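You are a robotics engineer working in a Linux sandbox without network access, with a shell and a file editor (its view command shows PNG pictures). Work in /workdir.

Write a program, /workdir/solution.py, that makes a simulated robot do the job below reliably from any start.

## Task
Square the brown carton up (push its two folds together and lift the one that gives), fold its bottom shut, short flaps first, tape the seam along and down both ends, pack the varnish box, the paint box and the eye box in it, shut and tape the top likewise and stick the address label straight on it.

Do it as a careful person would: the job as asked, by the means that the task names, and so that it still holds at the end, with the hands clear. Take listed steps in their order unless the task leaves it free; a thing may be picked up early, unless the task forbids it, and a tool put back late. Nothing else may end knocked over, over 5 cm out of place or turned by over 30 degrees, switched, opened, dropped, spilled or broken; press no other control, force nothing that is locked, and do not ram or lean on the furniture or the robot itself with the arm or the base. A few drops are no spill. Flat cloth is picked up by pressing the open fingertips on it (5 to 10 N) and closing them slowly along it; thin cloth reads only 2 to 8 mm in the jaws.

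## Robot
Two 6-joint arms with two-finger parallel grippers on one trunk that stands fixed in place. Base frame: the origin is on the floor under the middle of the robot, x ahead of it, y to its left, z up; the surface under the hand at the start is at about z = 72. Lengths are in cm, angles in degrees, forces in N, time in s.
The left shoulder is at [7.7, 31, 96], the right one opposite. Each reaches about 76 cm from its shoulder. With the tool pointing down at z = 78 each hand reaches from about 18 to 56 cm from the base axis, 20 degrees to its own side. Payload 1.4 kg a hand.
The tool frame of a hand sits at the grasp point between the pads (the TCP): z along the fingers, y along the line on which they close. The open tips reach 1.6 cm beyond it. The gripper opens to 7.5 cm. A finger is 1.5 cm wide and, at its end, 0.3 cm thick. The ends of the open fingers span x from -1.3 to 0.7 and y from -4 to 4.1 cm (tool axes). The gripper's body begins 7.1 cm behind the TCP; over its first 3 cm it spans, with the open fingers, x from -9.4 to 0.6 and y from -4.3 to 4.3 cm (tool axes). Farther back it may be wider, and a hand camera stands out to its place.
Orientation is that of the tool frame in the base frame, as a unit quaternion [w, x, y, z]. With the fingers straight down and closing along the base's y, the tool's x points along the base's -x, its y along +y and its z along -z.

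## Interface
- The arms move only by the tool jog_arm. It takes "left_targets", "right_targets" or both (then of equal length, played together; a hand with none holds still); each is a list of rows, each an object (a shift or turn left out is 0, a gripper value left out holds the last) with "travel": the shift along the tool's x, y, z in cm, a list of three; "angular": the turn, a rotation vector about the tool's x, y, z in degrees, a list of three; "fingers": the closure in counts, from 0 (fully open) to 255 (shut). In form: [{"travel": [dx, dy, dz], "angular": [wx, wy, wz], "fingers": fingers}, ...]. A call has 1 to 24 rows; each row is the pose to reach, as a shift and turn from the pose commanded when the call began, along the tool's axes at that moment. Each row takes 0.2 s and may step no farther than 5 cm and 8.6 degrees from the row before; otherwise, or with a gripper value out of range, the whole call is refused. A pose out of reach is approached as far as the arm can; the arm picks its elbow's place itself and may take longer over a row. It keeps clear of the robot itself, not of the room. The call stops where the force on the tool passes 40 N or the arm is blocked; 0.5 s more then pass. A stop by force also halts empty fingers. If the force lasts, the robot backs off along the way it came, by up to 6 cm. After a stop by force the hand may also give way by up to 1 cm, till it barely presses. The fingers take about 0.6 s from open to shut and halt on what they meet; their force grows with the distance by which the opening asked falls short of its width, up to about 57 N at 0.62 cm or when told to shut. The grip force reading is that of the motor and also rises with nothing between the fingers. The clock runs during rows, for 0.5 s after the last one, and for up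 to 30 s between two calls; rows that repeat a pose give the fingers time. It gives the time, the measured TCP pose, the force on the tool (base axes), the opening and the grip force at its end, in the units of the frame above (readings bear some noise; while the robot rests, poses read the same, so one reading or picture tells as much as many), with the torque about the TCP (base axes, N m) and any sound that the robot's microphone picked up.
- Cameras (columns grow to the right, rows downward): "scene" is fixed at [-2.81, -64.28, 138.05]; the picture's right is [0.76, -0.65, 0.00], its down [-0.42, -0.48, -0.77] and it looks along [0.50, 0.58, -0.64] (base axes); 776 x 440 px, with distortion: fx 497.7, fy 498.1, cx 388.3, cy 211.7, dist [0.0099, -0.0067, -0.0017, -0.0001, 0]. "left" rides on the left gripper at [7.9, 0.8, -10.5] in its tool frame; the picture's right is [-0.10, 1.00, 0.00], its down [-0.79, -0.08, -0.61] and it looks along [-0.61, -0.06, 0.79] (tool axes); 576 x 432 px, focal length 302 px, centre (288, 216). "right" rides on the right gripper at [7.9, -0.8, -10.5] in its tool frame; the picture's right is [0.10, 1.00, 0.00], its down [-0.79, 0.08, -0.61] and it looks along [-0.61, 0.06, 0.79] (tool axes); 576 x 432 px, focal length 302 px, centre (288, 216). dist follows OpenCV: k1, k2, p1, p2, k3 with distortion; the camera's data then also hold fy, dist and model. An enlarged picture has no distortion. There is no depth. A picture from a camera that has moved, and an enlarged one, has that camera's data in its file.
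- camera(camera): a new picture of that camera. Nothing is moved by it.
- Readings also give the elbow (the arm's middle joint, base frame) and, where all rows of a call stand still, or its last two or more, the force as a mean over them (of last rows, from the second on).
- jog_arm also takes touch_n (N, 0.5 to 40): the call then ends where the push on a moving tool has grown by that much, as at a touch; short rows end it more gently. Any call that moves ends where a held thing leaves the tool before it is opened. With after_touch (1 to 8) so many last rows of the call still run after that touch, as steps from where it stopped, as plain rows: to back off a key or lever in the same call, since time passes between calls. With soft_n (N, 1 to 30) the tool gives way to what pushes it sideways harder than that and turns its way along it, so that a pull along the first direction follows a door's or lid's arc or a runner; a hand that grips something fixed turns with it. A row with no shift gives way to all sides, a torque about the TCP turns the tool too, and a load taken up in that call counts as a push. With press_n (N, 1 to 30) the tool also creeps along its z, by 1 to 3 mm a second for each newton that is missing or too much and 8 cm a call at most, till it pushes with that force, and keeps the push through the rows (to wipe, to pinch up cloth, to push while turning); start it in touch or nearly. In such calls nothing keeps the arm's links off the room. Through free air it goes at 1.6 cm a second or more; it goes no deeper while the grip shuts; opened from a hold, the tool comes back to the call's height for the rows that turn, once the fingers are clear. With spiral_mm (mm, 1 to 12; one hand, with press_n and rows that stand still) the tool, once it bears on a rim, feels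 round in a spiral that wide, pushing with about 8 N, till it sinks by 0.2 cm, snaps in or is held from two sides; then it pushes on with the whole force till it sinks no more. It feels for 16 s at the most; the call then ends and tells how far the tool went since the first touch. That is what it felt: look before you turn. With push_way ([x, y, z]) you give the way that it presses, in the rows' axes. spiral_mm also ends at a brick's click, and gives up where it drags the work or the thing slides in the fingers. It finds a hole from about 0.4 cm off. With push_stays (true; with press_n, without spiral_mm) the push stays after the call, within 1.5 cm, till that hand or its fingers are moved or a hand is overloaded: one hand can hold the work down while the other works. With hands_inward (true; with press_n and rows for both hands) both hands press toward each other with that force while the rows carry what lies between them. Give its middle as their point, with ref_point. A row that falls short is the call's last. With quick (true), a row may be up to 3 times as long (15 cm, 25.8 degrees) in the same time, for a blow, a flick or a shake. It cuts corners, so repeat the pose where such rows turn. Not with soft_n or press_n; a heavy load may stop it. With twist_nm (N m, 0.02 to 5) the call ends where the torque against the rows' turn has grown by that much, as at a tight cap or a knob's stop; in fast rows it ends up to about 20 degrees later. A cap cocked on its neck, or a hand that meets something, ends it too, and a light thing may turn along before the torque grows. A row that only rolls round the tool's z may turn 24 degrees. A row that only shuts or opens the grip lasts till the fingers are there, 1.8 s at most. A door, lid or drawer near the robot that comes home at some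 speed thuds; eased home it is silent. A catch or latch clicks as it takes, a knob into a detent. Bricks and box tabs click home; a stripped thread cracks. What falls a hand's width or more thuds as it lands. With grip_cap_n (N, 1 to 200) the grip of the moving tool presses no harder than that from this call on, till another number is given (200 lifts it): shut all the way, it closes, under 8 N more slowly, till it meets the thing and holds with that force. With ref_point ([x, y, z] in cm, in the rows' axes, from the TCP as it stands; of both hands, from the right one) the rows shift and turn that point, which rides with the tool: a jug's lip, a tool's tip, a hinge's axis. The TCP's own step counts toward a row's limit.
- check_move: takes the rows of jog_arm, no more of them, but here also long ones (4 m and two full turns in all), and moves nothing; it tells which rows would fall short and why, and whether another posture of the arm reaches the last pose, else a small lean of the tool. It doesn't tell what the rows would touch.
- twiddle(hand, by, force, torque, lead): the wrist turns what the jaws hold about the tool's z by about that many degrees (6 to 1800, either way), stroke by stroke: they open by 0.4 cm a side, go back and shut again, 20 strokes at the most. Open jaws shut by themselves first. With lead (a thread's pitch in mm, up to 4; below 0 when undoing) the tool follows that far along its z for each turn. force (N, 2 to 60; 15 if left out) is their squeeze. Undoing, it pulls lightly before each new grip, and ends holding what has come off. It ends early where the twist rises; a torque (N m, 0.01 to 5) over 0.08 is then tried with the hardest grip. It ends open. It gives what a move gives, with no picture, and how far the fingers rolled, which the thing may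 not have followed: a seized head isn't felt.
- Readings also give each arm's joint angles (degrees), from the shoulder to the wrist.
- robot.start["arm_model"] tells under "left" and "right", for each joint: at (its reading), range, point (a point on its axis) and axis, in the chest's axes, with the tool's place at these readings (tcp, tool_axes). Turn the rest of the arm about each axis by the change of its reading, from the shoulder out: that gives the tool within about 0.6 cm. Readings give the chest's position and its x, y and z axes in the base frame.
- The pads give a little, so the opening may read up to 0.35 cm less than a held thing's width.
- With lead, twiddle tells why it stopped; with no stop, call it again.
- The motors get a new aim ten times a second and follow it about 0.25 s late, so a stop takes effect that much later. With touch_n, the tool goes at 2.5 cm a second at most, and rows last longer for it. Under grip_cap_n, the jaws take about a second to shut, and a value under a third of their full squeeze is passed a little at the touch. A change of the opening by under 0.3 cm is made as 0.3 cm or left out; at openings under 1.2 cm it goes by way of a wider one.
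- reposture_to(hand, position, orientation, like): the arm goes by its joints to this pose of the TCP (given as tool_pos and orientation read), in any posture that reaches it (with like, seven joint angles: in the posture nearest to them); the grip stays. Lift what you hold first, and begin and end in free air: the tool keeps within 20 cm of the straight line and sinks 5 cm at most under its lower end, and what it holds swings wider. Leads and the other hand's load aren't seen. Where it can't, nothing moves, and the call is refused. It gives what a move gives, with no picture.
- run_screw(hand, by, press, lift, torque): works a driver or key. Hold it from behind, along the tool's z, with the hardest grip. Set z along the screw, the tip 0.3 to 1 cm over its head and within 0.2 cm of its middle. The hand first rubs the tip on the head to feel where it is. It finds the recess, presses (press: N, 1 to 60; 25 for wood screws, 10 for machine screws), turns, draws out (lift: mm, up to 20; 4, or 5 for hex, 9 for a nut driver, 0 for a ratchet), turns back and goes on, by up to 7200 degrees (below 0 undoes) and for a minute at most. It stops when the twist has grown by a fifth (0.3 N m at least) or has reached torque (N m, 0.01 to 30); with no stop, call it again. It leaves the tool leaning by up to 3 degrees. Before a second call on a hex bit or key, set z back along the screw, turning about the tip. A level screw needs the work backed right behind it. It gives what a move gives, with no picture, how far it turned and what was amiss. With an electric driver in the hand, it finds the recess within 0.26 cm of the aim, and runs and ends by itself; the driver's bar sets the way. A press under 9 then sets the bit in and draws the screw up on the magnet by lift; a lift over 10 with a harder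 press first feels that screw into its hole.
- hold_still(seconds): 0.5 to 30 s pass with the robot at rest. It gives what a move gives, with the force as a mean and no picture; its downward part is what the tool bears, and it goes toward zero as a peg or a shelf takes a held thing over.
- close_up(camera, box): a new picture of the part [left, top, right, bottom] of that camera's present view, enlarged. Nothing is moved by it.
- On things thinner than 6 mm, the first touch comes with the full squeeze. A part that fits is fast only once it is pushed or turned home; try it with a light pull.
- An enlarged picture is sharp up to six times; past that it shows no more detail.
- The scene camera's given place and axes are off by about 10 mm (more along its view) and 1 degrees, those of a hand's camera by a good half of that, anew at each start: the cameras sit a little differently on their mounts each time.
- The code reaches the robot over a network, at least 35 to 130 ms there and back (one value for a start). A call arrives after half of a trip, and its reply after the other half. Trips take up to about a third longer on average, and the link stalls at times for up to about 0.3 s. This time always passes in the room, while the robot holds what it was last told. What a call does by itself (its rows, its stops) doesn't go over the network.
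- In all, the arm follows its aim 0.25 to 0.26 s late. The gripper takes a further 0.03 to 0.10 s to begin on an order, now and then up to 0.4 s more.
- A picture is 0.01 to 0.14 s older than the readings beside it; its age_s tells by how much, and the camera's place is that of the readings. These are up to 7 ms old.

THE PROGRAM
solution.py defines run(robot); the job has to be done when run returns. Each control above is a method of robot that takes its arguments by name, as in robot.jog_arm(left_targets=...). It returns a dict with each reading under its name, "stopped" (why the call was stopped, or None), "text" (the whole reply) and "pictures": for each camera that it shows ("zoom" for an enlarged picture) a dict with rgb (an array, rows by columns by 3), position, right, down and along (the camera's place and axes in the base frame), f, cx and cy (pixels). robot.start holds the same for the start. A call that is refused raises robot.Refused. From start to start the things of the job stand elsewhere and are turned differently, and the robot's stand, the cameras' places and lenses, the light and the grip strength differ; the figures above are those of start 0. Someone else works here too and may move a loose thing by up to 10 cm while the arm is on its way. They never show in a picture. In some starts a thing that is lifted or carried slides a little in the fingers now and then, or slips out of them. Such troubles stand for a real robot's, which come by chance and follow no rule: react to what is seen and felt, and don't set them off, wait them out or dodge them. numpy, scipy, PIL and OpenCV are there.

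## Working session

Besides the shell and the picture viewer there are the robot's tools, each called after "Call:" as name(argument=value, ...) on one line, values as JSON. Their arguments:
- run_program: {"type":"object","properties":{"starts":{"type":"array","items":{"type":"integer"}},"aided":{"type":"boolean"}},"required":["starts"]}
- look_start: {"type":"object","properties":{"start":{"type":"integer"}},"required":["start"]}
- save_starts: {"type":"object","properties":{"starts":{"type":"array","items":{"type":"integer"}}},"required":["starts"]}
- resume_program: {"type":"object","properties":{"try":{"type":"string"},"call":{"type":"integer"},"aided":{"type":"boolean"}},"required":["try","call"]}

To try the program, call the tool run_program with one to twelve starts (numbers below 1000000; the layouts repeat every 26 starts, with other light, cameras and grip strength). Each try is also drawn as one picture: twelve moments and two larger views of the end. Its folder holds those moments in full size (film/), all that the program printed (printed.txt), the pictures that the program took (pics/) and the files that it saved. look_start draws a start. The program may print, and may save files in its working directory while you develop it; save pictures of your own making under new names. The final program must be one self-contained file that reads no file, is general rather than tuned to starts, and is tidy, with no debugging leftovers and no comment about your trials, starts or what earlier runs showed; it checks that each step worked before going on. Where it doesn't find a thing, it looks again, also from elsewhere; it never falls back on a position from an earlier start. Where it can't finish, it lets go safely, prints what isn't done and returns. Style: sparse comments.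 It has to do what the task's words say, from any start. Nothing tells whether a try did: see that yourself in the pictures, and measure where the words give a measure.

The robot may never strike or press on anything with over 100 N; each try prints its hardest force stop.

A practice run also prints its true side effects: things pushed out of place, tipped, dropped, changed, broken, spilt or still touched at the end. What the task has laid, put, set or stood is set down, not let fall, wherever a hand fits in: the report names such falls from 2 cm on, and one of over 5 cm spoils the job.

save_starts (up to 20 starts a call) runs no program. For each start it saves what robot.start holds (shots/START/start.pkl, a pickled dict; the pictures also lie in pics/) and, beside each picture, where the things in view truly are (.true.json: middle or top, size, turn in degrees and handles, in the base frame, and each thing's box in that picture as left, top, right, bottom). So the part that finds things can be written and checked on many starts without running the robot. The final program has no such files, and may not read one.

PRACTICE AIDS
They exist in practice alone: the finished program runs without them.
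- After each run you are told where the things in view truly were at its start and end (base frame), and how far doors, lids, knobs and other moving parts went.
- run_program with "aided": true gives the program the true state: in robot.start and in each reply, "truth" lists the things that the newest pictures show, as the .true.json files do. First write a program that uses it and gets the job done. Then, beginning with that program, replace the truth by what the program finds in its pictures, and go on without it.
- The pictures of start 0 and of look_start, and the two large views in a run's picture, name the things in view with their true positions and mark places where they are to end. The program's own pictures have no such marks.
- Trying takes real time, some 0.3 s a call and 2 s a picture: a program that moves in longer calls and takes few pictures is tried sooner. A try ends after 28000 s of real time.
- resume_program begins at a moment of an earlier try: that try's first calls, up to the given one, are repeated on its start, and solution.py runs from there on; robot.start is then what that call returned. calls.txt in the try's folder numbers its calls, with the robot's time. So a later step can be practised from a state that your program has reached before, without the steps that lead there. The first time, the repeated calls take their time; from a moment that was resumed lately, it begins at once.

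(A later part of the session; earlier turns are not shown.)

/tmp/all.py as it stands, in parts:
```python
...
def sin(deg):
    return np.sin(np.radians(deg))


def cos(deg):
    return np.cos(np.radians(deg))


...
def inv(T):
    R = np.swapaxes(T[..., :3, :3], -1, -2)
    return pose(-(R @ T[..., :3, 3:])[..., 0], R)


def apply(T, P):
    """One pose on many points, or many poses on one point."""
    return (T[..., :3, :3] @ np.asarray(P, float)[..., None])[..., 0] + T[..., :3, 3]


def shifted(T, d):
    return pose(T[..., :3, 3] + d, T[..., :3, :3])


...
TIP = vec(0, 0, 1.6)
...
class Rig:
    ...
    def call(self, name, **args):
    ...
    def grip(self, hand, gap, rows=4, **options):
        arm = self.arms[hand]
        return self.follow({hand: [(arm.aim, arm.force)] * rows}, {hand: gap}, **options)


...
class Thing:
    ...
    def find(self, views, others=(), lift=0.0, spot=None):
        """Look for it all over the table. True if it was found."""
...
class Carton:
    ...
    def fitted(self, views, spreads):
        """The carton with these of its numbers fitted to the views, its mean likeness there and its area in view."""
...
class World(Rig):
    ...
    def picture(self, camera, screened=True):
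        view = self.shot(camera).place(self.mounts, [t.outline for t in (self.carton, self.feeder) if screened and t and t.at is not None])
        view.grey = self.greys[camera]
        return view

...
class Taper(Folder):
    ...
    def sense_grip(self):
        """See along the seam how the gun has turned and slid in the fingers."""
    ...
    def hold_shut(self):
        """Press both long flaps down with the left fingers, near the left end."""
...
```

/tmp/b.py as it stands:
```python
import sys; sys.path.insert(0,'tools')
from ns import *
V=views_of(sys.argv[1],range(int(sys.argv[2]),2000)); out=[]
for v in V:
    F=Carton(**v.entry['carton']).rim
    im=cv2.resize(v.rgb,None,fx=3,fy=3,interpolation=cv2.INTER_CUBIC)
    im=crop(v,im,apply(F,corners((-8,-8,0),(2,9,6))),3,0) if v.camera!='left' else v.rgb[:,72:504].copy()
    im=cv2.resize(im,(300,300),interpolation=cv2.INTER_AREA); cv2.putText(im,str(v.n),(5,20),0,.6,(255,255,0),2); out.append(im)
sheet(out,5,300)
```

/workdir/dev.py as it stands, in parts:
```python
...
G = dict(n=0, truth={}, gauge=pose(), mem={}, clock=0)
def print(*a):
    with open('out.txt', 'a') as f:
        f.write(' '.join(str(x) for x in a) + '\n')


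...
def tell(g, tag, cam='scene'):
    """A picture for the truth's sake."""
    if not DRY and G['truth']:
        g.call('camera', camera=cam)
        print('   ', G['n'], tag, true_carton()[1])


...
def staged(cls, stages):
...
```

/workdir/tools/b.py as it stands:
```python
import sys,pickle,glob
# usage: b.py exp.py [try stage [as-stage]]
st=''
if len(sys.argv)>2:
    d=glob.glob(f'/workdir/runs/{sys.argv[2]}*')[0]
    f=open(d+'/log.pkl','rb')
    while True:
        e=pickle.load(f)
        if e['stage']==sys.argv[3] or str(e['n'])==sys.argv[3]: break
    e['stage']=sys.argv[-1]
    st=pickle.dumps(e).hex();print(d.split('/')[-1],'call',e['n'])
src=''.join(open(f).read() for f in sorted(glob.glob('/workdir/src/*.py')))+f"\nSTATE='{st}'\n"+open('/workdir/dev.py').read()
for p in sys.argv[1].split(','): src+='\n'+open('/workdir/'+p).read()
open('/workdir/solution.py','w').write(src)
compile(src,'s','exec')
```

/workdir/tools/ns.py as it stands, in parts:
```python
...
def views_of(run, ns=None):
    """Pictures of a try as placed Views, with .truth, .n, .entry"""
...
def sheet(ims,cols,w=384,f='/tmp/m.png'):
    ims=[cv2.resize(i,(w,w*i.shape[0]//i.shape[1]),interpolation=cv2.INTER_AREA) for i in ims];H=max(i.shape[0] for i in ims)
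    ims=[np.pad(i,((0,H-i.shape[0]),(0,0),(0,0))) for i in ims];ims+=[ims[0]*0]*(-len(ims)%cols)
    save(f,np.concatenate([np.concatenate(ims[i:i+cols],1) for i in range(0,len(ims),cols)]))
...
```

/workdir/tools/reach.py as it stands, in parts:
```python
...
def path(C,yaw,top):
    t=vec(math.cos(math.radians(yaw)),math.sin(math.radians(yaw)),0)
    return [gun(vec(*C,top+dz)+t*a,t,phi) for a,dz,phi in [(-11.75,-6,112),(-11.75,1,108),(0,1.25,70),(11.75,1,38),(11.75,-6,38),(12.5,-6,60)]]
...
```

View /tmp/m.png

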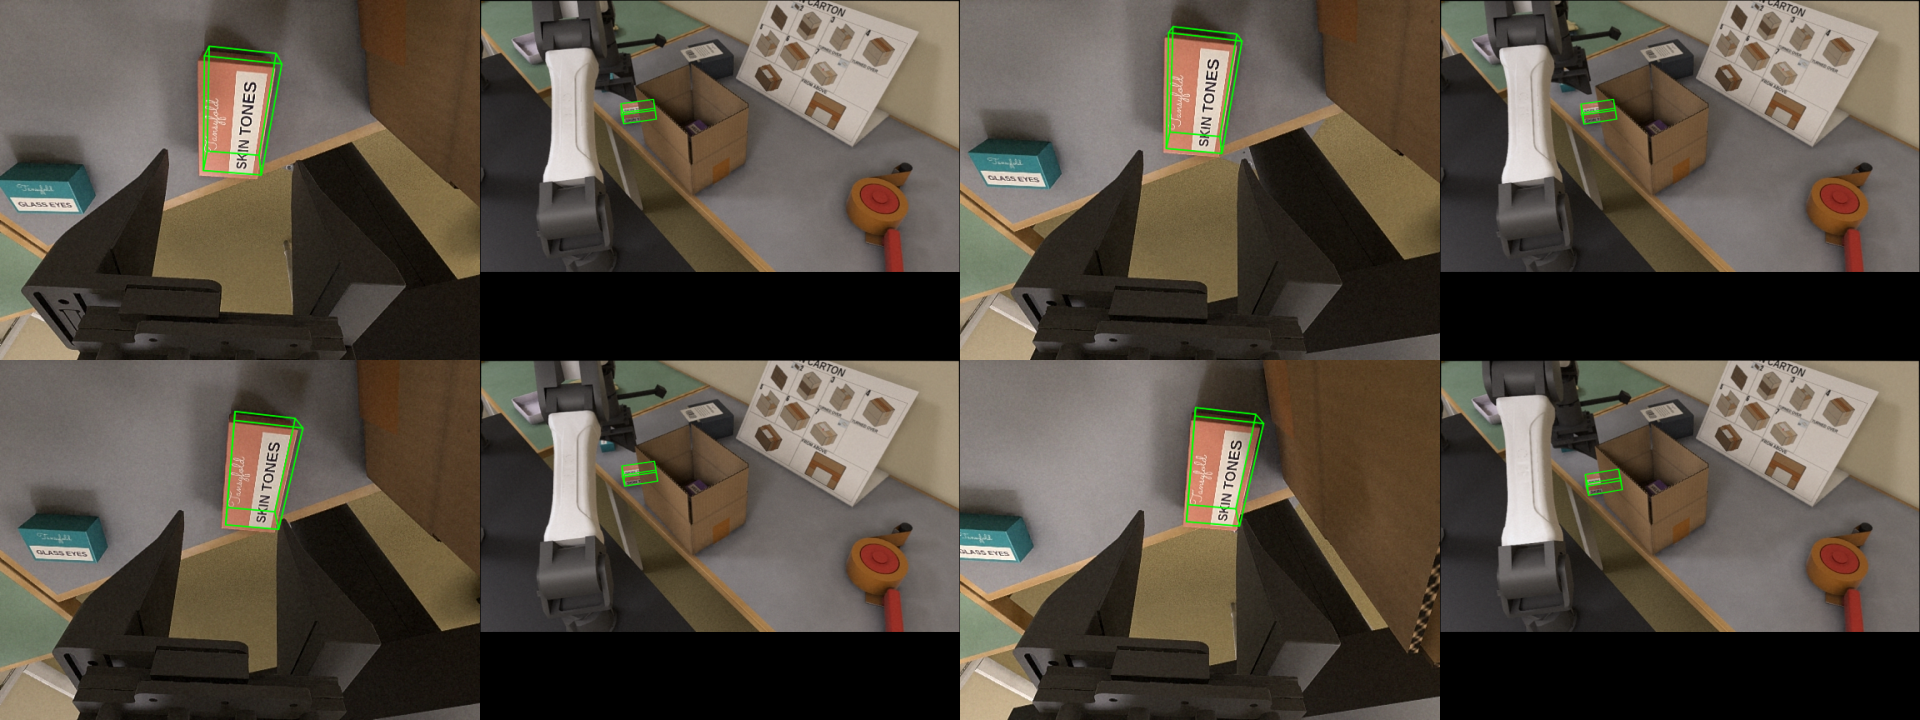

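```bash
cd /workdir; grep -n "seen tape gun\|TROUBLE" runs/089_start154/out.txt | cut -c1-150; cat > exp/h1.py <<'E'
def probe(g):
    g.sense_grip()
    rim = g.carton.rim
    old = Rig.line
    def line(s, goals, *a, **k):
        r = old(s, goals, *a, **k)
        if 'left' in goals or abs(apply(inv(rim), g.right.tip)[1] + 9) < 2:
            L = inv(rim) @ g.left.at
            print(G['n'], 'left', apply(L, TIP), 'aim', apply(inv(rim) @ g.left.aim, TIP), 'y', L[:3, 1], 'gap', g.left.gap, 'roller', apply(inv(rim), g.right.tip))
            g.call('camera', camera='left')
            tell(g, '')
        return r
    Rig.line = line
    c = g.carton
    g.hold_shut()
    Rig.line = old
    g.picture('right')
    for dx in (0.8, -0.8, 1.6, -1.6):
        g.line({'left': g.left.aim}, {'left': -3 * Z})
        g.line({'left': shifted(g.left.aim, 9 * Z)}, step=1.2)
        g.grip('left', 7.5)
        views = [g.picture(k) for k in ('left', 'scene')]
        c = c.fitted(views, dict(x=1.5, y=1.5, yaw=4, near=15, far=15))[0]
        g.carton = replace(c, x=c.x + dx * cos(c.yaw), y=c.y + dx * sin(c.yaw))
        rim = c.rim
        g.hold_shut()
        print(dx, 'left', apply(inv(rim) @ g.left.at, TIP), 'gap', g.left.gap)
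        g.picture('left'); g.picture('right'); tell(g, 'held')
run = staged(Job, [('probe', probe)])
E
python3 tools/b.py exp/full.py,exp/h1.py 089_start135 358 probe
```

```text
54:342 seen tape gun True [150.22   0.64] err 0.5 0.0 yaw 1.3
57:356 seen tape gun True [123.47   0.47] err -0.2 -0.2 yaw 0.6
58:366 seen tape gun True [165.23   0.56] err 0.8 -2.1 yaw 10.6
94:TROUBLE 539 the paint box has slipped out of the fingers ['go', 'travel', 'travel', 'follow', 'check_hold']
146:746 seen tape gun True [123.24   0.41] err -0.3 -0.1 yaw 0.1
147:755 seen tape gun True [171.44   0.63] err 0.7 -2.1 yaw 17.6
150:TROUBLE 773 the tape gun was stopped ['tape', 'lay_tape', 'stroke', 'stroke', 'roll']
166:861 seen tape gun True [129.     0.43] err -0.3 -0.1 yaw -0.2
167:872 seen tape gun True [161.81   0.61] err 0.1 -2.2 yaw 9.9
188:1002 seen tape gun True [124.36   0.68] err 0.2 0.1 yaw 1.9
190:1013 seen tape gun True [110.14   0.72] err -0.0 -0.0 yaw 0.5
089_start135 call 358
```

Call:
resume_program(try="089_start135", call=358, aided=true)

```text
start 135: the program ran to its end; ended at 765 s after 69 calls; force stops 0; side effects: order carton is still touched; order carton left bottom is still touched; order gun is still touched; order carton front bottom is still touched; picture: runs/090_start135/film.png
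truly, at the start (base frame, cm): varnish box middle [30.2, 0.6, 74.1], turned 90.0 degrees; brown carton inside top [39.6, -29.8, 79.8], turned -92.0 degrees; paint box middle [43.2, -6.7, 73.6], turned -99.0 degrees; eye box middle [48.9, 13.3, 73.4], turned 163.0 degrees; address label middle [55.3, 2.0, 79.5], turned -90.0 degrees; folded yellow t-shirt middle [46.5, 49.5, 75.0], turned -89.0 degrees; folded blue t-shirt middle [45.7, 49.9, 73.0], turned -91.0 degrees; gift tray middle [25.3, 50.0, 73.7], turned -90.0 degrees; brown carton left bottom flap middle [35.7, -26.7, 72.8], turned to 0.0 degrees (shut 90.0, open 0.0); brown carton front bottom flap middle [35.2, -29.7, 72.2], turned to 0.0 degrees (shut 90.0, open 0.0); brown carton left wall middle [44.2, -26.9, 72.8], turned to 2.0 degrees (shut 90.0, open 0.0); brown carton back bottom flap middle [34.7, -44.7, 73.1], turned to 0.0 degrees (shut 90.0, open 0.0); brown carton back wall middle [43.6, -44.9, 73.1], turned to 178.0 degrees (shut 90.0, open 0.0); brown carton left top flap middle [52.6, -27.2, 72.8], turned to 0.0 degrees (shut 90.0, open 0.0); brown carton right bottom flap middle [35.0, -47.7, 72.4], turned to -0.0 degrees (shut 90.0, open 0.0); brown carton front top flap middle [52.9, -30.2, 72.2], turned to 0.0 degrees (shut 90.0, open 0.0)
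truly, at the end (base frame, cm): brown carton middle [35.3, -22.5, 84.6], turned -63.0 degrees; brown carton inside top [42.1, -19.1, 89.1], turned -63.0 degrees; paint box middle [37.7, 20.1, 73.6], turned -31.0 degrees; brown carton left bottom flap middle [38.8, -12.4, 87.3], turned to 121.9 degrees (shut 90.0, open 0.0); brown carton left wall middle [37.3, -9.5, 84.6], turned to 89.9 degrees (shut 90.0, open 0.0); red tape gun middle [57.2, -34.6, 102.4], turned 152.0 degrees; brown carton front bottom flap middle [36.8, -21.7, 93.1], turned to 27.1 degrees (shut 90.0, open 0.0); brown carton left top flap middle [37.4, -9.6, 76.2], turned to 1.0 degrees (shut 90.0, open 0.0); brown carton back bottom flap middle [47.4, -16.4, 93.1], turned to 28.5 degrees (shut 90.0, open 0.0); brown carton front top flap middle [35.2, -22.6, 75.8], turned to -1.8 degrees (shut 90.0, open 0.0); brown carton right bottom flap middle [45.2, -25.2, 89.7], turned to 84.2 degrees (shut 90.0, open 0.0); brown carton back wall middle [49.0, -15.6, 84.7], turned to 90.1 degrees (shut 90.0, open 0.0); brown carton right wall middle [46.9, -28.6, 84.6], turned to 89.9 degrees (shut 90.0, open 0.0); brown carton right top flap middle [46.9, -28.6, 76.2], turned to 0.1 degrees (shut 90.0, open 0.0); leaflet middle [74.2, -32.0, 85.3], turned -90.0 degrees
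truly, parts that move: brown carton left bottom flap turns from 90 (shut) to 0 (open) degrees: 0 at the start, 0 to 146.8 on the way, 121.9 at the end; brown carton front bottom flap turns from 90 (shut) to 0 (open) degrees: 0 at the start, -1.5 to 90.3 on the way, 27.1 at the end; brown carton left wall turns from 90 (shut) to 0 (open) degrees: 2 at the start, 2 to 135 on the way, 89.9 at the end; brown carton back bottom flap turns from 90 (shut) to 0 (open) degrees: 0 at the start, -0.3 to 84.1 on the way, 28.5 at the end; brown carton back wall turns from 90 (shut) to 0 (open) degrees: 178 at the start, 45 to 178 on the way, 90.1 at the end; brown carton left top flap turns from 90 (shut) to 0 (open) degrees: 0 at the start, -0.1 to 2 on the way, 1 at the end; brown carton right bottom flap turns from 90 (shut) to 0 (open) degrees: -0 at the start, -0 to 106.9 on the way, 84.2 at the end; brown carton front top flap turns from 90 (shut) to 0 (open) degrees: 0 at the start, -3.1 to 2.8 on the way, -1.8 at the end
```

```bash
cd /workdir; cat runs/090*/out.txt | cut -c1-200;  cat > /tmp/a.py <<'E'
import sys;sys.path.insert(0,'tools')
from ns import *
V=views_of('090_start135')
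print([(v.n,v.camera) for v in V])
sheet([v.rgb for v in V[2:13]],4,480)
E
python3 /tmp/a.py
```

```text
== probe call 358 t 695.5
361 seen tape gun True [189.35   0.56] err 1.4 -2.6 yaw 6.6
361 SEEN (44.9 -18.9) yaw 42.5 skew -0.8 n34 f40 l84 r86 like 0.97/485 | TRUE (44.9 -19.0 z84.6) yaw 42.6 skew -0.3 up -1.00 Bb=39 Bf=31 Bl=86 Br=86
363 left [-0.11  6.69  4.28] aim [-0.33  6.5   4.5 ] y [ 1.    0.01 -0.  ] gap 7.48 roller [  0.38 -14.68   1.9 ]
    365  (43.8 -20.6 z85.1) yaw 43.4 skew -0.7 up -1.00 Bb=39 Bf=65 Bl=88 Br=88
366 left [0.52 7.31 0.27] aim [-0.   6.5  0.4] y [1.   0.01 0.01] gap 7.5 roller [  0.43 -14.66   1.92]
    368  (43.3 -20.4 z84.6) yaw 46.9 skew -1.0 up -1.00 Bb=39 Bf=90 Bl=90 Br=90
STOP 369 stopped in row 5 (left hand): the held thing left the tool; the commanded pose is now the measured one ['probe', 'hold_shut', 'line', 'line']
369 left [ 1.09  6.6  -0.02] aim [ 1.09  6.6  -0.02] y [1.   0.02 0.03] gap 3.19 roller [ -0.96 -13.58   0.65]
    371  (41.5 -21.8 z84.6) yaw 45.5 skew -1.0 up -1.00 Bb=26 Bf=46 Bl=96 Br=86
372 left [ 0.61  8.21 -1.29] aim [-0.   6.5  0.4] y [1.   0.   0.02] gap 3.23 roller [ -0.96 -13.58   0.62]
    374  (40.9 -21.7 z84.8) yaw 43.5 skew -1.0 up -1.00 Bb=27 Bf=46 Bl=112 Br=86
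380 SEEN (39.3 -20.5) yaw 40.5 skew -0.8 n44 f29 l84 r86 like 0.91/596 | TRUE (39.3 -20.6 z84.6) yaw 40.3 skew -0.9 up -1.00 Bb=30 Bf=45 Bl=87 Br=86
0.8 left [ 1.03  9.01 -1.85] gap 3.58
    388 held (36.6 -21.3 z84.7) yaw 58.5 skew -1.3 up -1.00 Bb=22 Bf=46 Bl=114 Br=85 Tb=-3
393 SEEN (34.0 -21.8) yaw 34.2 skew -0.8 n43 f29 l84 r86 like 0.92/602 | TRUE (34.2 -21.9 z84.6) yaw 33.9 skew -0.8 up -1.00 Bb=28 Bf=44 Bl=87 Br=86
-0.8 left [-1.49 11.26 -4.49] gap 6.95
    401 held (34.2 -16.9 z86.1) yaw 30.6 skew -1.2 up -0.99 Bb=29 Bf=70 Bl=147 Br=88 Tf=-3
406 SEEN (42.6 -19.9) yaw 25.8 skew -0.8 n45 f28 l84 r86 like 0.97/561 | TRUE (42.5 -20.1 z84.6) yaw 25.7 skew -0.9 up -1.00 Bb=30 Bf=47 Bl=88 Br=86
1.6 left [ 2.88  7.96 -0.3 ] gap 3.03
    414 held (40.7 -21.4 z84.6) yaw 27.5 skew -1.0 up -1.00 Bb=27 Bf=47 Bl=91 Br=86 Tf=3
419 SEEN (39.2 -21.0) yaw 28.3 skew -0.8 n45 f28 l84 r86 like 0.89/649 | TRUE (39.4 -21.1 z84.6) yaw 27.9 skew -1.1 up -1.00 Bb=27 Bf=46 Bl=88 Br=86
STOP 423 stopped in row 4 (left hand): the held thing left the tool; the commanded pose is now the measured one ['run', 'probe', 'hold_shut', 'line']
-1.6 left [-2.78  8.49 -1.7 ] gap 3.17
    427 held (42.1 -18.9 z84.6) yaw 27.3 skew -0.1 up -1.00 Bb=28 Bf=27 Bl=122 Br=84
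== end call 427 t 764.9
[(360, 'left'), (361, 'scene'), (364, 'left'), (365, 'scene'), (367, 'left'), (368, 'scene'), (370, 'left'), (371, 'scene'), (373, 'left'), (374, 'scene'), (375, 'right'), (379, 'left'), (380, 'scene'), (386, 'left'), (387, 'right'), (388, 'scene'), (392, 'left'), (393, 'scene'), (399, 'left'), (400, 'right'), (401, 'scene'), (405, 'left'), (406, 'scene'), (412, 'left'), (413, 'right'), (414, 'scene'), (418, 'left'), (419, 'scene'), (425, 'left'), (426, 'right'), (427, 'scene')]
```

View /tmp/m.png

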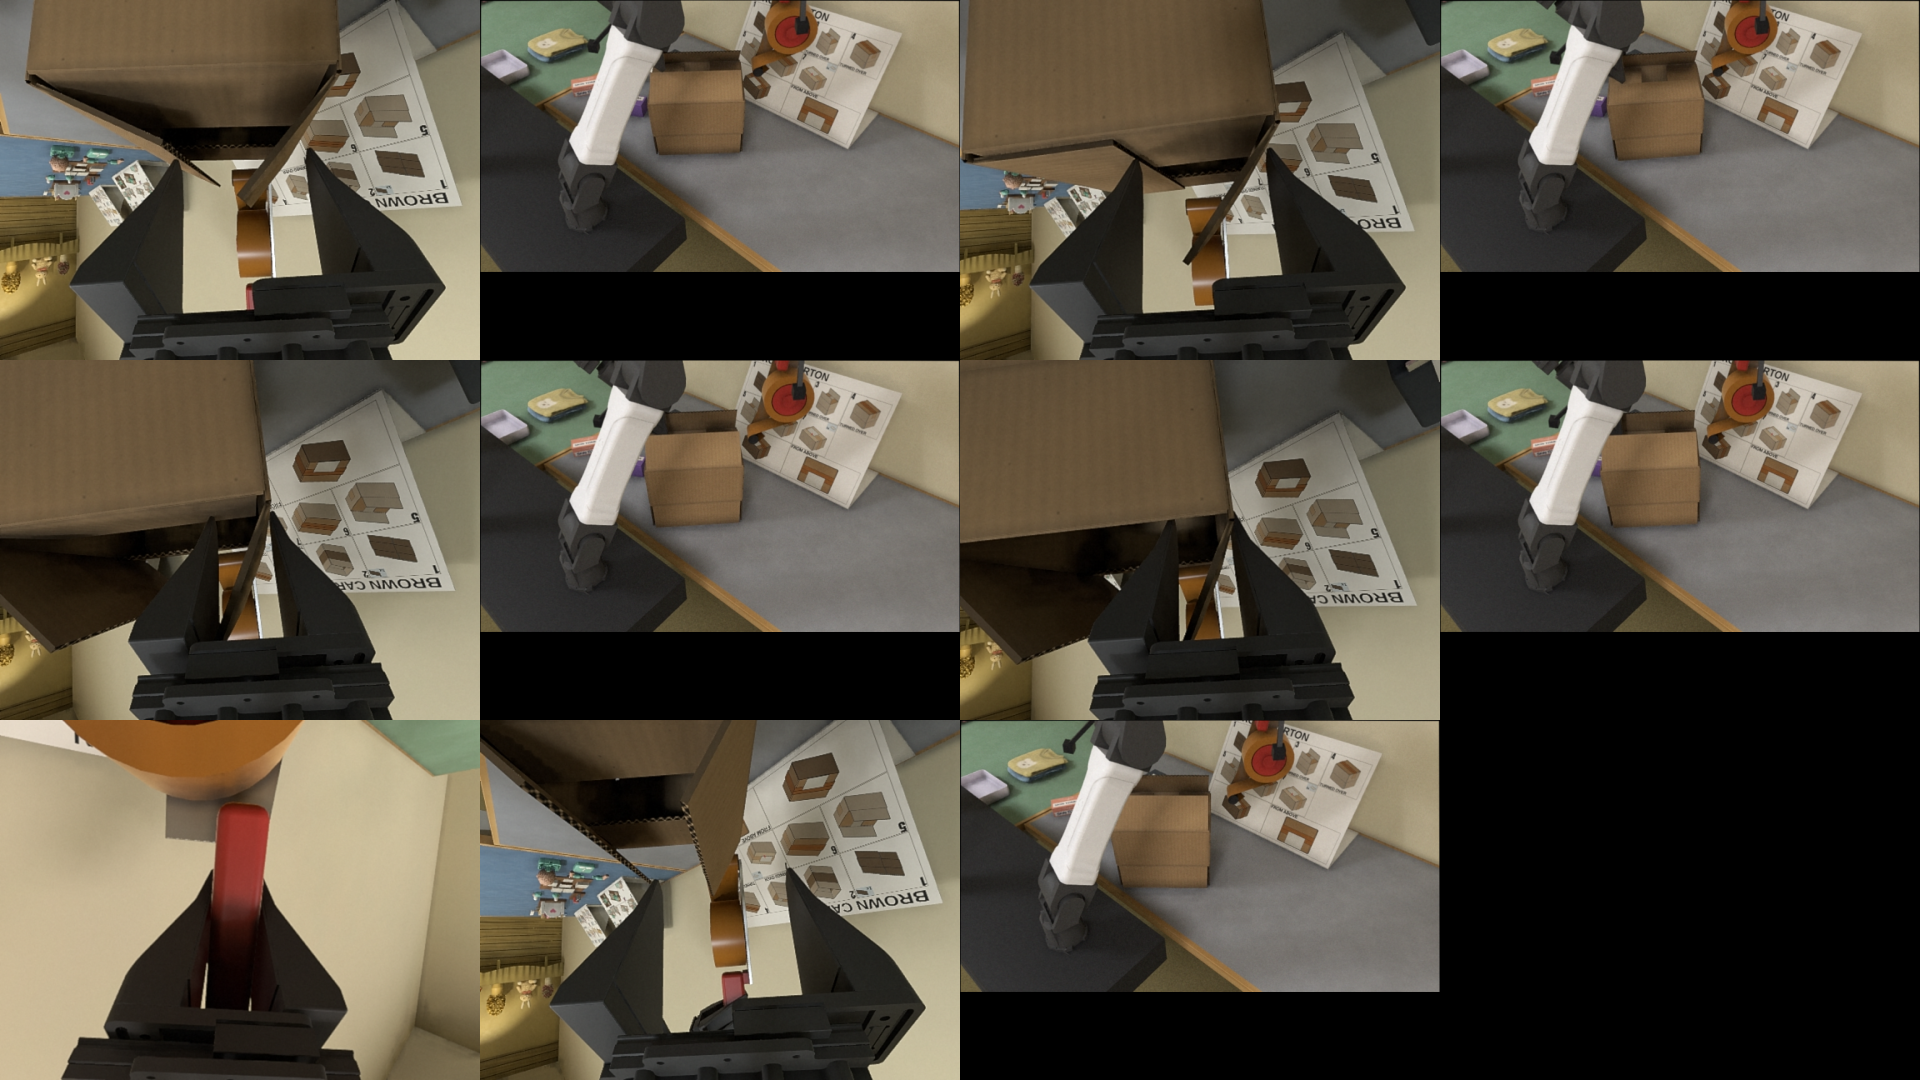

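```bash
cd /workdir
grep -A1 -B1 "fold left near" runs/08[89]*/out.txt | cut -c1-200; sed -n '/== seal2/,/TROUBLE/p' runs/089_start154/out.txt | cut -c1-200; grep -A12 "== seal1" runs/089_start153/out.txt | cut -c1-200; sed -n '/== square/,/== seal1/p' runs/089_start123/out.txt | cut -c1-200
```

```text
== seal2 call 632 t 1221.1
637 SEEN (38.1 -14.2) yaw 3.3 skew 0.0 n1 f-2 l-1 r1 like 0.71/1167 | TRUE (38.5 -13.9 z77.2) yaw 3.5 skew -0.3 up 1.00 Bb=90 Bf=90 Bl=90 Br=90
637 > fold right right 110
656 SEEN (38.0 -13.9) yaw 3.9 skew 0.0 n2 f-3 l1 r55 like 0.73/1137 | TRUE (38.5 -14.0 z77.2) yaw 3.5 skew -0.3 up 1.00 Bb=90 Bf=90 Bl=90 Br=90 Tr=52
656 > fold left left 110
676 SEEN (38.1 -13.9) yaw 3.9 skew 0.0 n1 f-2 l55 r55 like 0.77/1136 | TRUE (38.5 -13.9 z77.2) yaw 3.5 skew -0.3 up 1.00 Bf=90 Bl=90 Br=90 Tl=54 Tr=52
676 > trap_short_flaps
  flank 58 [-9.61  3.    6.78] [ 0.45 -0.78 -0.44] [4.17 2.36]
699 SEEN (37.9 -14.1) yaw 1.2 skew 0.0 n50 f-5 l88 r88 like 0.84/1276 | TRUE (38.8 -14.2 z77.2) yaw 1.2 skew -0.3 up 1.00 Bf=90 Bl=90 Tb=39 Tl=86 Tr=86
699 > fold right far 90
  score 43 ['left'] ['fold', 'plan_backing'] 16 [-0.3 -1.1]
STOP 709 row 1 (row 1: the arm would meet the other arm; short by 1.6 cm and 1.0 degrees) ['f', 'fold', 'push_flap', 'line']
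STOP 710 row 1 (row 1: the arm would meet the other arm; short by 0.8 cm and 1.0 degrees) ['f', 'fold', 'push_flap', 'line']
STOP 711 row 1 (row 1: the arm would meet the other arm; short by 2.3 cm and 4.0 degrees) ['f', 'fold', 'push_flap', 'line']
STOP 712 row 1 (row 1: the arm would meet the other arm; short by 2.3 cm and 3.0 degrees) ['f', 'fold', 'push_flap', 'line']
723 SEEN (38.4 -14.1) yaw 1.6 skew 0.0 n41 f40 l85 r89 like 0.81/1036 | TRUE (38.8 -14.2 z77.2) yaw 1.1 skew -0.3 up 1.00 Bf=90 Bl=90 Tb=38 Tf=40 Tl=86 Tr=86
  tape place 46.0 -19.0 43.0
723 > carry (46.0 -19.0) yaw 43.0 skew 0.0 n41 f40 l85 r89
728 SEEN (38.4 -14.1) yaw 2.2 skew 0.0 n41 f40 l85 r89 like 0.79/513 | TRUE (38.8 -14.2 z77.2) yaw 1.1 skew -0.3 up 1.00 Bb=90 Bf=90 Tb=38 Tf=40 Tl=86 Tr=86
740 SEEN (46.3 -19.0) yaw 41.2 skew 0.0 n40 f41 l75 r90 like 0.85/1113 | TRUE (46.5 -19.1 z77.2) yaw 41.2 skew -0.3 up 1.00 Bf=90 Br=90 Tb=38 Tf=39 Tl=86 Tr=86
741 > pick right tape gun
746 seen tape gun True [123.24   0.41] err -0.3 -0.1 yaw 0.1
755 seen tape gun True [171.44   0.63] err 0.7 -2.1 yaw 17.6
755 SEEN (46.3 -19.4) yaw 41.2 skew 0.0 n40 f41 l75 r90 like 0.90/409 | TRUE (46.5 -19.1 z77.2) yaw 41.2 skew -0.3 up 1.00 Tb=38 Tf=39 Tl=86 Tr=86
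STOP 773 stopped in row 4 (left hand): the held thing left the tool; the commanded pose is now the measured one ['stroke', 'stroke', 'roll', 'line']
TROUBLE 773 the tape gun was stopped ['tape', 'lay_tape', 'stroke', 'stroke', 'roll']
== seal1 call 121 t 239.9
126 SEEN (41.2 -12.7) yaw -5.1 skew -0.4 n2 f-1 l-1 r0 like 0.94/1595 | TRUE (41.4 -12.4 z84.6) yaw -5.0 skew 0.3 up -1.00 
126 > fold right right 110
146 SEEN (41.1 -12.7) yaw -4.1 skew -3.3 n1 f-1 l-1 r54 like 0.93/1524 | TRUE (41.3 -12.6 z84.6) yaw -4.0 skew -1.9 up -1.00 Br=53
146 > fold left left 110
172 SEEN (40.9 -12.9) yaw -1.3 skew -3.6 n2 f-1 l42 r53 like 0.91/1394 | TRUE (41.1 -12.8 z84.6) yaw -1.7 skew -3.2 up -1.00 Bl=43 Br=53
172 > fold left left 110
191 SEEN (41.0 -12.2) yaw -0.6 skew -3.4 n1 f-1 l57 r53 like 0.91/1376 | TRUE (41.1 -12.1 z84.6) yaw -1.1 skew -3.2 up -1.00 Bl=55 Br=53
191 > trap_short_flaps
  flank 58 [-9.6   3.46  6.79] [-0.   -0.64 -0.77] [4.8  0.66]
217 SEEN (42.0 -12.0) yaw -2.8 skew -2.6 n40 f-0 l89 r83 like 0.91/1456 | TRUE (42.0 -12.0 z84.6) yaw -2.9 skew -2.4 up -1.00 Bf=40 Bl=88 Br=83
217 > fold right far 90
STOP 220 row 21 (row 21: the arm would meet the robot's body; short by 1.4 cm and 8.0 degrees) ['fold', 'bring', 'travel', 'travel']
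== square call 52 t 95.7
57 seen flat carton True [2150.18    0.94] err -0.4 -0.1 yaw 1.8
57 > pick left paint box
60 seen paint box True [113.87   0.58] err -0.5 0.2 yaw -1.1
65 > release left [33.5 24. ]
74 seen flat carton True [2187.37    0.95] err -0.4 -0.1 yaw 1.8
74 > open_flat 20
79 seen flat carton True [1213.97    0.93] err -0.3 0.3 yaw 0.9
STOP 82 stopped in row 6 (left hand): the force on the tool passed its limit at 40 N (the readings are from after the stop); the commanded ['square_up', 'f', 'open_flat', 'line']
107 SEEN (42.3 -11.9) yaw 7.7 skew -11.0 n0 f0 l0 r0 like 0.97/2062 | TRUE (42.6 -11.9 z79.7) yaw 7.8 skew -11.8 up -0.00 
== stand call 107 t 202.9
107 > carry (39.5 -14.0) yaw 0.0 skew 0.0 n0 f0 l0 r0 0.7
113 SEEN (42.3 -12.1) yaw 7.9 skew -11.0 n0 f0 l0 r0 like 0.97/989 | TRUE (42.6 -11.9 z79.7) yaw 7.8 skew -11.8 up -0.00 
126 SEEN (39.3 -13.8) yaw -0.4 skew -0.4 n0 f0 l0 r0 like 0.93/1666 | TRUE (39.7 -14.0 z84.6) yaw -0.2 skew 0.6 up -1.00 
126 SEEN (44.1 -13.6) yaw 0.2 skew 4.0 n0 f0 l0 r0 like 0.68/1437 | TRUE (39.7 -14.0 z84.6) yaw -0.2 skew 0.6 up -1.00 
== seal1 call 126 t 242.9
```

```bash
cd /workdir; cat src/a_kin.py src/b_plan.py
```

```text
import math
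from dataclasses import dataclass, replace

import cv2
import numpy as np
from scipy.sparse import coo_matrix
from scipy.sparse.csgraph import connected_components
from scipy.spatial.transform import Rotation

X, Y, Z = EYE = np.eye(3)
HANDS = ('left', 'right')
SIDE = dict(left=1.0, right=-1.0)
OTHER = dict(left='right', right='left', near='far', far='near')
TABLE = 72.0


class Halt(Exception):
    """A step cannot be finished."""


# ---------------------------------------------------------------- geometry

def vec(*parts):
    return np.stack(np.broadcast_arrays(*parts), -1).astype(float)


def norm(v):
    return np.linalg.norm(v, axis=-1)


def unit(v):
    return np.asarray(v, float) / norm(v)[..., None]


def sin(deg):
    return np.sin(np.radians(deg))


def cos(deg):
    return np.cos(np.radians(deg))


def angle(y, x):
    return np.degrees(np.arctan2(y, x))


def wrap(deg, period=360):
    return (deg + period / 2) % period - period / 2


def heading(v):
    return angle(v[..., 1], v[..., 0])


def rot(axis, deg):
    K, deg = np.cross(EYE, unit(axis)), np.asarray(deg, float)[..., None, None]
    return EYE + sin(deg) * K + (1 - cos(deg)) * (K @ K)


def pose(p=(0, 0, 0), R=EYE):
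    p = np.asarray(p, float)
    T = np.zeros(np.broadcast_shapes(p.shape[:-1], R.shape[:-2]) + (4, 4))
    T[..., :3, :3], T[..., :3, 3], T[..., 3, 3] = R, p, 1
    return T


def spin(axis, deg):
    return pose(R=rot(axis, deg))


def motion(x):
    return pose(x[..., :3], Rotation.from_rotvec(x[..., 3:6], degrees=True).as_matrix())


def flat(x, y, yaw, z=TABLE):
    return pose(vec(x, y, z), rot(Z, yaw))


def axes(z, x):
    z = unit(z)
    x = unit(x - (x * z).sum(-1, keepdims=True) * z)
    return np.stack(np.broadcast_arrays(x, np.cross(z, x), z), -1)


def inv(T):
    R = np.swapaxes(T[..., :3, :3], -1, -2)
    return pose(-(R @ T[..., :3, 3:])[..., 0], R)


def apply(T, P):
    """One pose on many points, or many poses on one point."""
    return (T[..., :3, :3] @ np.asarray(P, float)[..., None])[..., 0] + T[..., :3, 3]


def shifted(T, d):
    return pose(T[..., :3, 3] + d, T[..., :3, :3])


def turn_vector(R):
    return Rotation.from_matrix(R).as_rotvec(degrees=True)


def apart(A, B):
    c = ((A[..., :3, :3] * B[..., :3, :3]).sum((-1, -2)) - 1) / 2
    return norm(A[..., :3, 3] - B[..., :3, 3]), np.degrees(np.arccos(np.clip(c, -1, 1)))


def blend(A, B, t):
    w = np.radians(turn_vector(A[:3, :3].T @ B[:3, :3]))
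    return pose(A[:3, 3] + t * (B[:3, 3] - A[:3, 3]), A[:3, :3] @ cv2.Rodrigues(w * t)[0])


def grid(*ranges):
    return [m.ravel() for m in np.meshgrid(*ranges, indexing='ij')]


# -------------------------------------------------------------- kinematics

LOW = vec(-148, -88, 2, -88, 2, -118)
HIGH = vec(173, 118, 175, 88, 178, 118)
HAND0 = np.array([[0, 0, 1.0], [0, 1, 0], [-1, 0, 0]])
WRIST_TO_TCP = vec(4.4, 0, 16.63)
UPPER, FORE = 26.4, math.hypot(24.5, 6)
TIP = vec(0, 0, 1.6)
DOWN = np.diag([-1.0, 1, -1])
SHOULDER = {h: vec(6, 30 * SIDE[h], 96) for h in HANDS}
ERRORS = {}  # by hand: the arm's true base pose and its joints' zero offsets


def tip_at(p, R, point=TIP):
    return pose(p - R @ point, R)


def ideal_chain(hand, q):
    """The TCP pose, and a point on each joint's axis with its direction, as the robot reckons them."""
    s = SIDE[hand]
    a, b, c, d, e, f = np.moveaxis(q, -1, 0)
    R1 = rot(Z, -s * a)
    p1 = SHOULDER[hand] + 0 * R1[..., 0]
    p2 = p1 + 2 * R1[..., 0]
    p3 = p2 + R1 @ rot(Y, b) @ Z * UPPER
    p4 = p3 + R1 @ rot(Y, b + c - 90) @ vec(24.5, 0, 6)
    R4 = R1 @ rot(Y, b + c + d - 90)
    p5 = p4 + 7.4 * R4[..., 0]
    R = R4 @ rot(Z, s * (e - 90)) @ rot(X, -s * f) @ HAND0
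    ways = [-s * R1[..., 2], R1[..., 1], R1[..., 1], R1[..., 1], s * R4[..., 2], -s * R[..., 2]]
    return pose(p5 + R @ WRIST_TO_TCP, R), np.stack([p1, p2, p3, p4, p5, p5], -2), np.stack(ways, -2)


def ideal_inverse(hand, T):
    """Joint angles, and how much farther the arm could stretch."""
    s = SIDE[hand]
    w = apply(T, -WRIST_TO_TCP) - SHOULDER[hand]
    yaw = heading(w)
    M = rot(Z, -yaw) @ T[..., :3, :3] @ HAND0.T
    pitch, roll = angle(-M[..., 2, 0], M[..., 0, 0]), angle(-M[..., 1, 2], M[..., 1, 1])
    side = np.degrees(np.arcsin(np.clip(M[..., 1, 0], -1, 1)))
    r, h = norm(w[..., :2]) - 2 - 7.4 * cos(pitch), w[..., 2] + 7.4 * sin(pitch)
    d = np.hypot(r, h)
    bend = np.degrees(np.arccos(np.clip((d * d - UPPER ** 2 - FORE ** 2) / (2 * UPPER * FORE), -1, 1)))
    q2, q3 = angle(r, h) - angle(FORE * sin(bend), UPPER + FORE * cos(bend)), bend + angle(6, 24.5)
    return vec(-s * yaw, q2, q3, pitch - q2 - q3 + 90, 90 + s * side, -s * roll), UPPER + FORE - 0.3 - d


def chain(hand, q):
    """Like ideal_chain, but where the calibrated arm truly is."""
    base, zero = ERRORS[hand]
    T, at, ways = ideal_chain(hand, q + zero)
    return base @ T, apply(base, at), ways @ base[:3, :3].T


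def forward(hand, q):
    return chain(hand, q)[0]


def inverse(hand, T):
    """Motor angles, and their least distance from a limit (negative: out of reach)."""
    base, zero = ERRORS[hand]
    q, slack = ideal_inverse(hand, inv(base) @ T)
    q = q - zero
    return q, np.minimum(np.minimum(q - LOW, HIGH - q).min(-1), slack * 8)


def leverage(hand, q, point):
    """Joint torques (N m) per newton at a point given in the tool frame."""
    T, at, ways = chain(hand, q)
    return np.cross(ways, apply(T, point) - at) / 100


# --------------------------------------------------------------- clearance

OUT_OF_REACH = 200


def block(T, size, radius=0.0):
    """An obstacle: a box round the origin of T, grown by a radius."""
    return inv(T), vec(*size) / 2, radius


def rod_block(a, b, radius):
    return block(pose((a + b) / 2, axes(b - a + 1e-6, vec(1, 0.37, 0.21))), (0, 0, norm(b - a)), radius)


def beads(rods):
    """Balls (x, y, z, radius) strung along rods."""
    return np.concatenate([np.linspace([*a, r], [*b, r], math.ceil(norm(b - a) / max(1.4, 1.2 * r)) + 1) for a, b, r in rods])


def finger_rods(gap):
    return [(vec(x0, s * (gap / 2 + y0), z0), vec(x1, s * (gap / 2 + y1), z1), r) for s in (-1, 1) for x0, y0, z0, x1, y1, z1, r in
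            ((0.2, 0.1, 1.3, 0.2, 1.0, -6.5, 0.45), (-0.8, 0.1, 1.3, -4.4, 0.7, -3.4, 0.45), (-4.4, 0.6, -3.6, -8.8, 0.8, -6.2, 0.7))]


BODY_RODS = [(vec(x, -3.1, -8.4), vec(x, 3.1, -8.4), 1.6) for x in (-0.9, -4.4, -8.2)] + [
    (vec(-4.4, 0, -11.5), vec(-4.4, 0, -16.6), 3.6), (vec(-1, 0, -13), vec(7, 0, -13), 0.9), (vec(8.6, 0, -11.2), vec(8.6, 0, -12.2), 1.8)]
ROOM = [block(pose(vec(50, 0, TABLE - 20)), (200, 300, 40)), rod_block(vec(-5, 0, 90), vec(0, 0, 150), 5)]
STAND = [block(pose(vec(-7, 0, 88.5)), (40, 84, 4), 3.3)]


def link_rods(hand, at, ways):
    """Upper arm, forearm, wrist and its motor."""
    p2, p3, p4, p5 = (at[..., i, :] for i in (1, 2, 3, 4))
    up, out = np.cross(unit(p4 - p3), ways[..., 2, :]), SIDE[hand] * ways[..., 4, :]
    return [(p2 + (p3 - p2) * 0.4, p3, 4.6), (p3 + 5.5 * up, p4, 4.0), (p4, p5, 3.6), (p5, p5 + 6 * out, 3.4)]


def arm_blocks(hand, q, gap, load=()):
    T, at, ways = chain(hand, q)
    rods = [(apply(T, a), apply(T, b), r) for a, b, r in finger_rods(gap) + BODY_RODS + list(load)]
    return [rod_block(a, b, r + 1.5) for a, b, r in rods + link_rods(hand, at, ways)]


def distance(points, radii, blocks):
    """The least gap between each set of balls and the blocks."""
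    P = points.reshape(-1, 3).astype(np.float32).T
    low, high = P.min(1), P.max(1)
    least = np.full(P.shape[1], 10, np.float32)
    for T, half, radius in blocks:
        if (np.abs(apply(T, (low + high) / 2)) - np.abs(T[:3, :3]) @ (high - low) / 2 - half).max() > 10 + radius:
            continue
        d = np.abs(T[:3, :3].astype(np.float32) @ P + T[:3, 3:].astype(np.float32)) - half[:, None].astype(np.float32)
        least = np.minimum(least, np.sqrt((np.maximum(d, 0) ** 2).sum(0)) + np.minimum(d.max(0), 0) - np.float32(radius))
    return (least.reshape(points.shape[:-1]) - radii).min(-1)


def clearance(hand, q, gap, avoid, work=(), load=()):
    """How far the arm stays from `avoid`, and all but its fingers and their load from `work` and the room."""
    T, at, ways = chain(hand, q)
    place = lambda balls: balls[:, :3] @ np.swapaxes(T[..., :3, :3], -1, -2) + T[..., None, :3, 3]
    body, ends = beads(BODY_RODS), beads(finger_rods(gap) + list(load))
    links = [(a + t * (b - a), r) for (a, b, r), n in zip(link_rods(hand, at, ways), (4, 6, 3, 3)) for t in np.linspace(0, 1, n)]
    points = np.concatenate([place(body), np.stack([p for p, _ in links], -2)], -2)
    radii = np.concatenate([body[:, 3], [r for _, r in links]])
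    ends, sizes = place(ends), ends[:, 3]
    upper, camera = unit(at[..., 2, :] - at[..., 1, :]), points[..., len(body) - 1, :] - at[..., 1, :]
    own = np.min([norm(camera - upper * np.clip((camera * upper).sum(-1, keepdims=True), -5, UPPER)) - 7, distance(ends, sizes, STAND),
                  distance(np.delete(points, len(body) + np.arange(4), -2), np.delete(radii, len(body) + np.arange(4)), STAND)], 0)
    return np.min([distance(points, radii, [*avoid, *work, *ROOM]), distance(ends, sizes, avoid), 4 * own], 0)


def strain(hand, poses):
    """Joint angles for sets of poses, and a cost of each set that grows toward the limits of reach."""
    q, room = inverse(hand, poses)
    room = room.min(-1)
    return q, (np.maximum(8 - room, 0) / 3) ** 2 + OUT_OF_REACH * (room < 0.5)


def crowding(room, margin):
    return 2 * np.maximum(margin - room, 0) ** 2 + 20 * np.maximum(0.3 - room, 0)


def best_path(paths, cost, gap, avoid, work=(), load=(), margin=2.5):
    """Of the candidate paths (by hand, N x M poses), the one that best joins low cost with reach and clearance, and its score."""
    solved = {h: strain(h, poses) for h, poses in paths.items()}
    score = cost + sum(more for _, more in solved.values())
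    best, least = 0, np.inf
    order = np.argsort(score)
    for first in range(0, min(len(order), 3000), 100):
        batch = order[first:first + 100]
        if score[batch[0]] >= least:
            break
        total = score[batch] + sum(crowding(clearance(h, q[batch], gap, avoid, work, load).min(1), margin) for h, (q, _) in solved.items())
        if total.min() < least:
            best, least = batch[total.argmin()], total.min()
    return best, least


def swept(hand, poses, gap=0.0, load=()):
    return [b for q in inverse(hand, np.array(poses))[0] for b in arm_blocks(hand, q, gap, load)]


def leanings(tilts, step=30, roll_step=20):
    """Tool orientations that lean from straight down."""
    tilt, way, roll = grid(tilts, np.arange(0, 360, step), np.arange(0, 360, roll_step))
    keep = (tilt > 0) | (way == 0)
    return (rot(Z, way) @ rot(Y, -tilt) @ rot(Z, roll - way) @ DOWN)[keep]


def joint_steps(a, b):
    return np.max(np.abs(b - a) / (4.5, 4.5, 4.5, 7, 7, 9), -1)


def route(hand, start, goal, gap, avoid, load, least_x, margin=3.5):
    """Joint angles to pass on the way from start to goal."""
    rng = np.random.default_rng(0)
    t = np.linspace(0, 1, 13)[:, None]
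    avoid = [*avoid, *ROOM]
    tight = clearance(hand, np.array([start, goal]), gap, avoid, load=load) - 0.3
    ends = forward(hand, np.array([start, goal]))
    best, least = None, np.inf
    for stops, count in ((0, 1), (1, 120), (2, 150), (2, 150), (3, 150)):
        along = np.sort(rng.uniform(0, 1, (count, stops, 1)), 1)
        T = forward(hand, start + along * (goal - start) + rng.normal(size=(count, stops, 6)) * rng.uniform(0, 25, (count, 1, 1)))
        via = inverse(hand, shifted(T, rng.uniform(0, 16, (count, stops, 1)) * Z))[0]
        via = np.clip(via, LOW + (5, 5, 28, 5, 5, 5), HIGH - 5)
        ways = np.concatenate([np.tile(start, (count, 1, 1)), via, np.tile(goal, (count, 1, 1))], 1)
        q = (ways[:, :-1, None] * (1 - t) + ways[:, 1:, None] * t).reshape(count, -1, 6)
        T = forward(hand, q)
        d, a = apart(T[:, :, None], ends)
        need = np.minimum(margin, (tight + 0.25 * (d + a / 8)).min(-1))
        short = np.maximum(need - clearance(hand, q, gap, avoid, load=load), 0).max(1)
        cost = joint_steps(ways[:, :-1], ways[:, 1:]).sum(1) + 40 * short + 3 * np.maximum(min(least_x, *ends[:, 0, 3]) - T[..., 0, 3].min(1), 0)
        if cost.min() < least:
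            best, least, lack = ways[cost.argmin()], cost.min(), short[cost.argmin()]
        if lack < 0.3:
            break
    return best, lack
```

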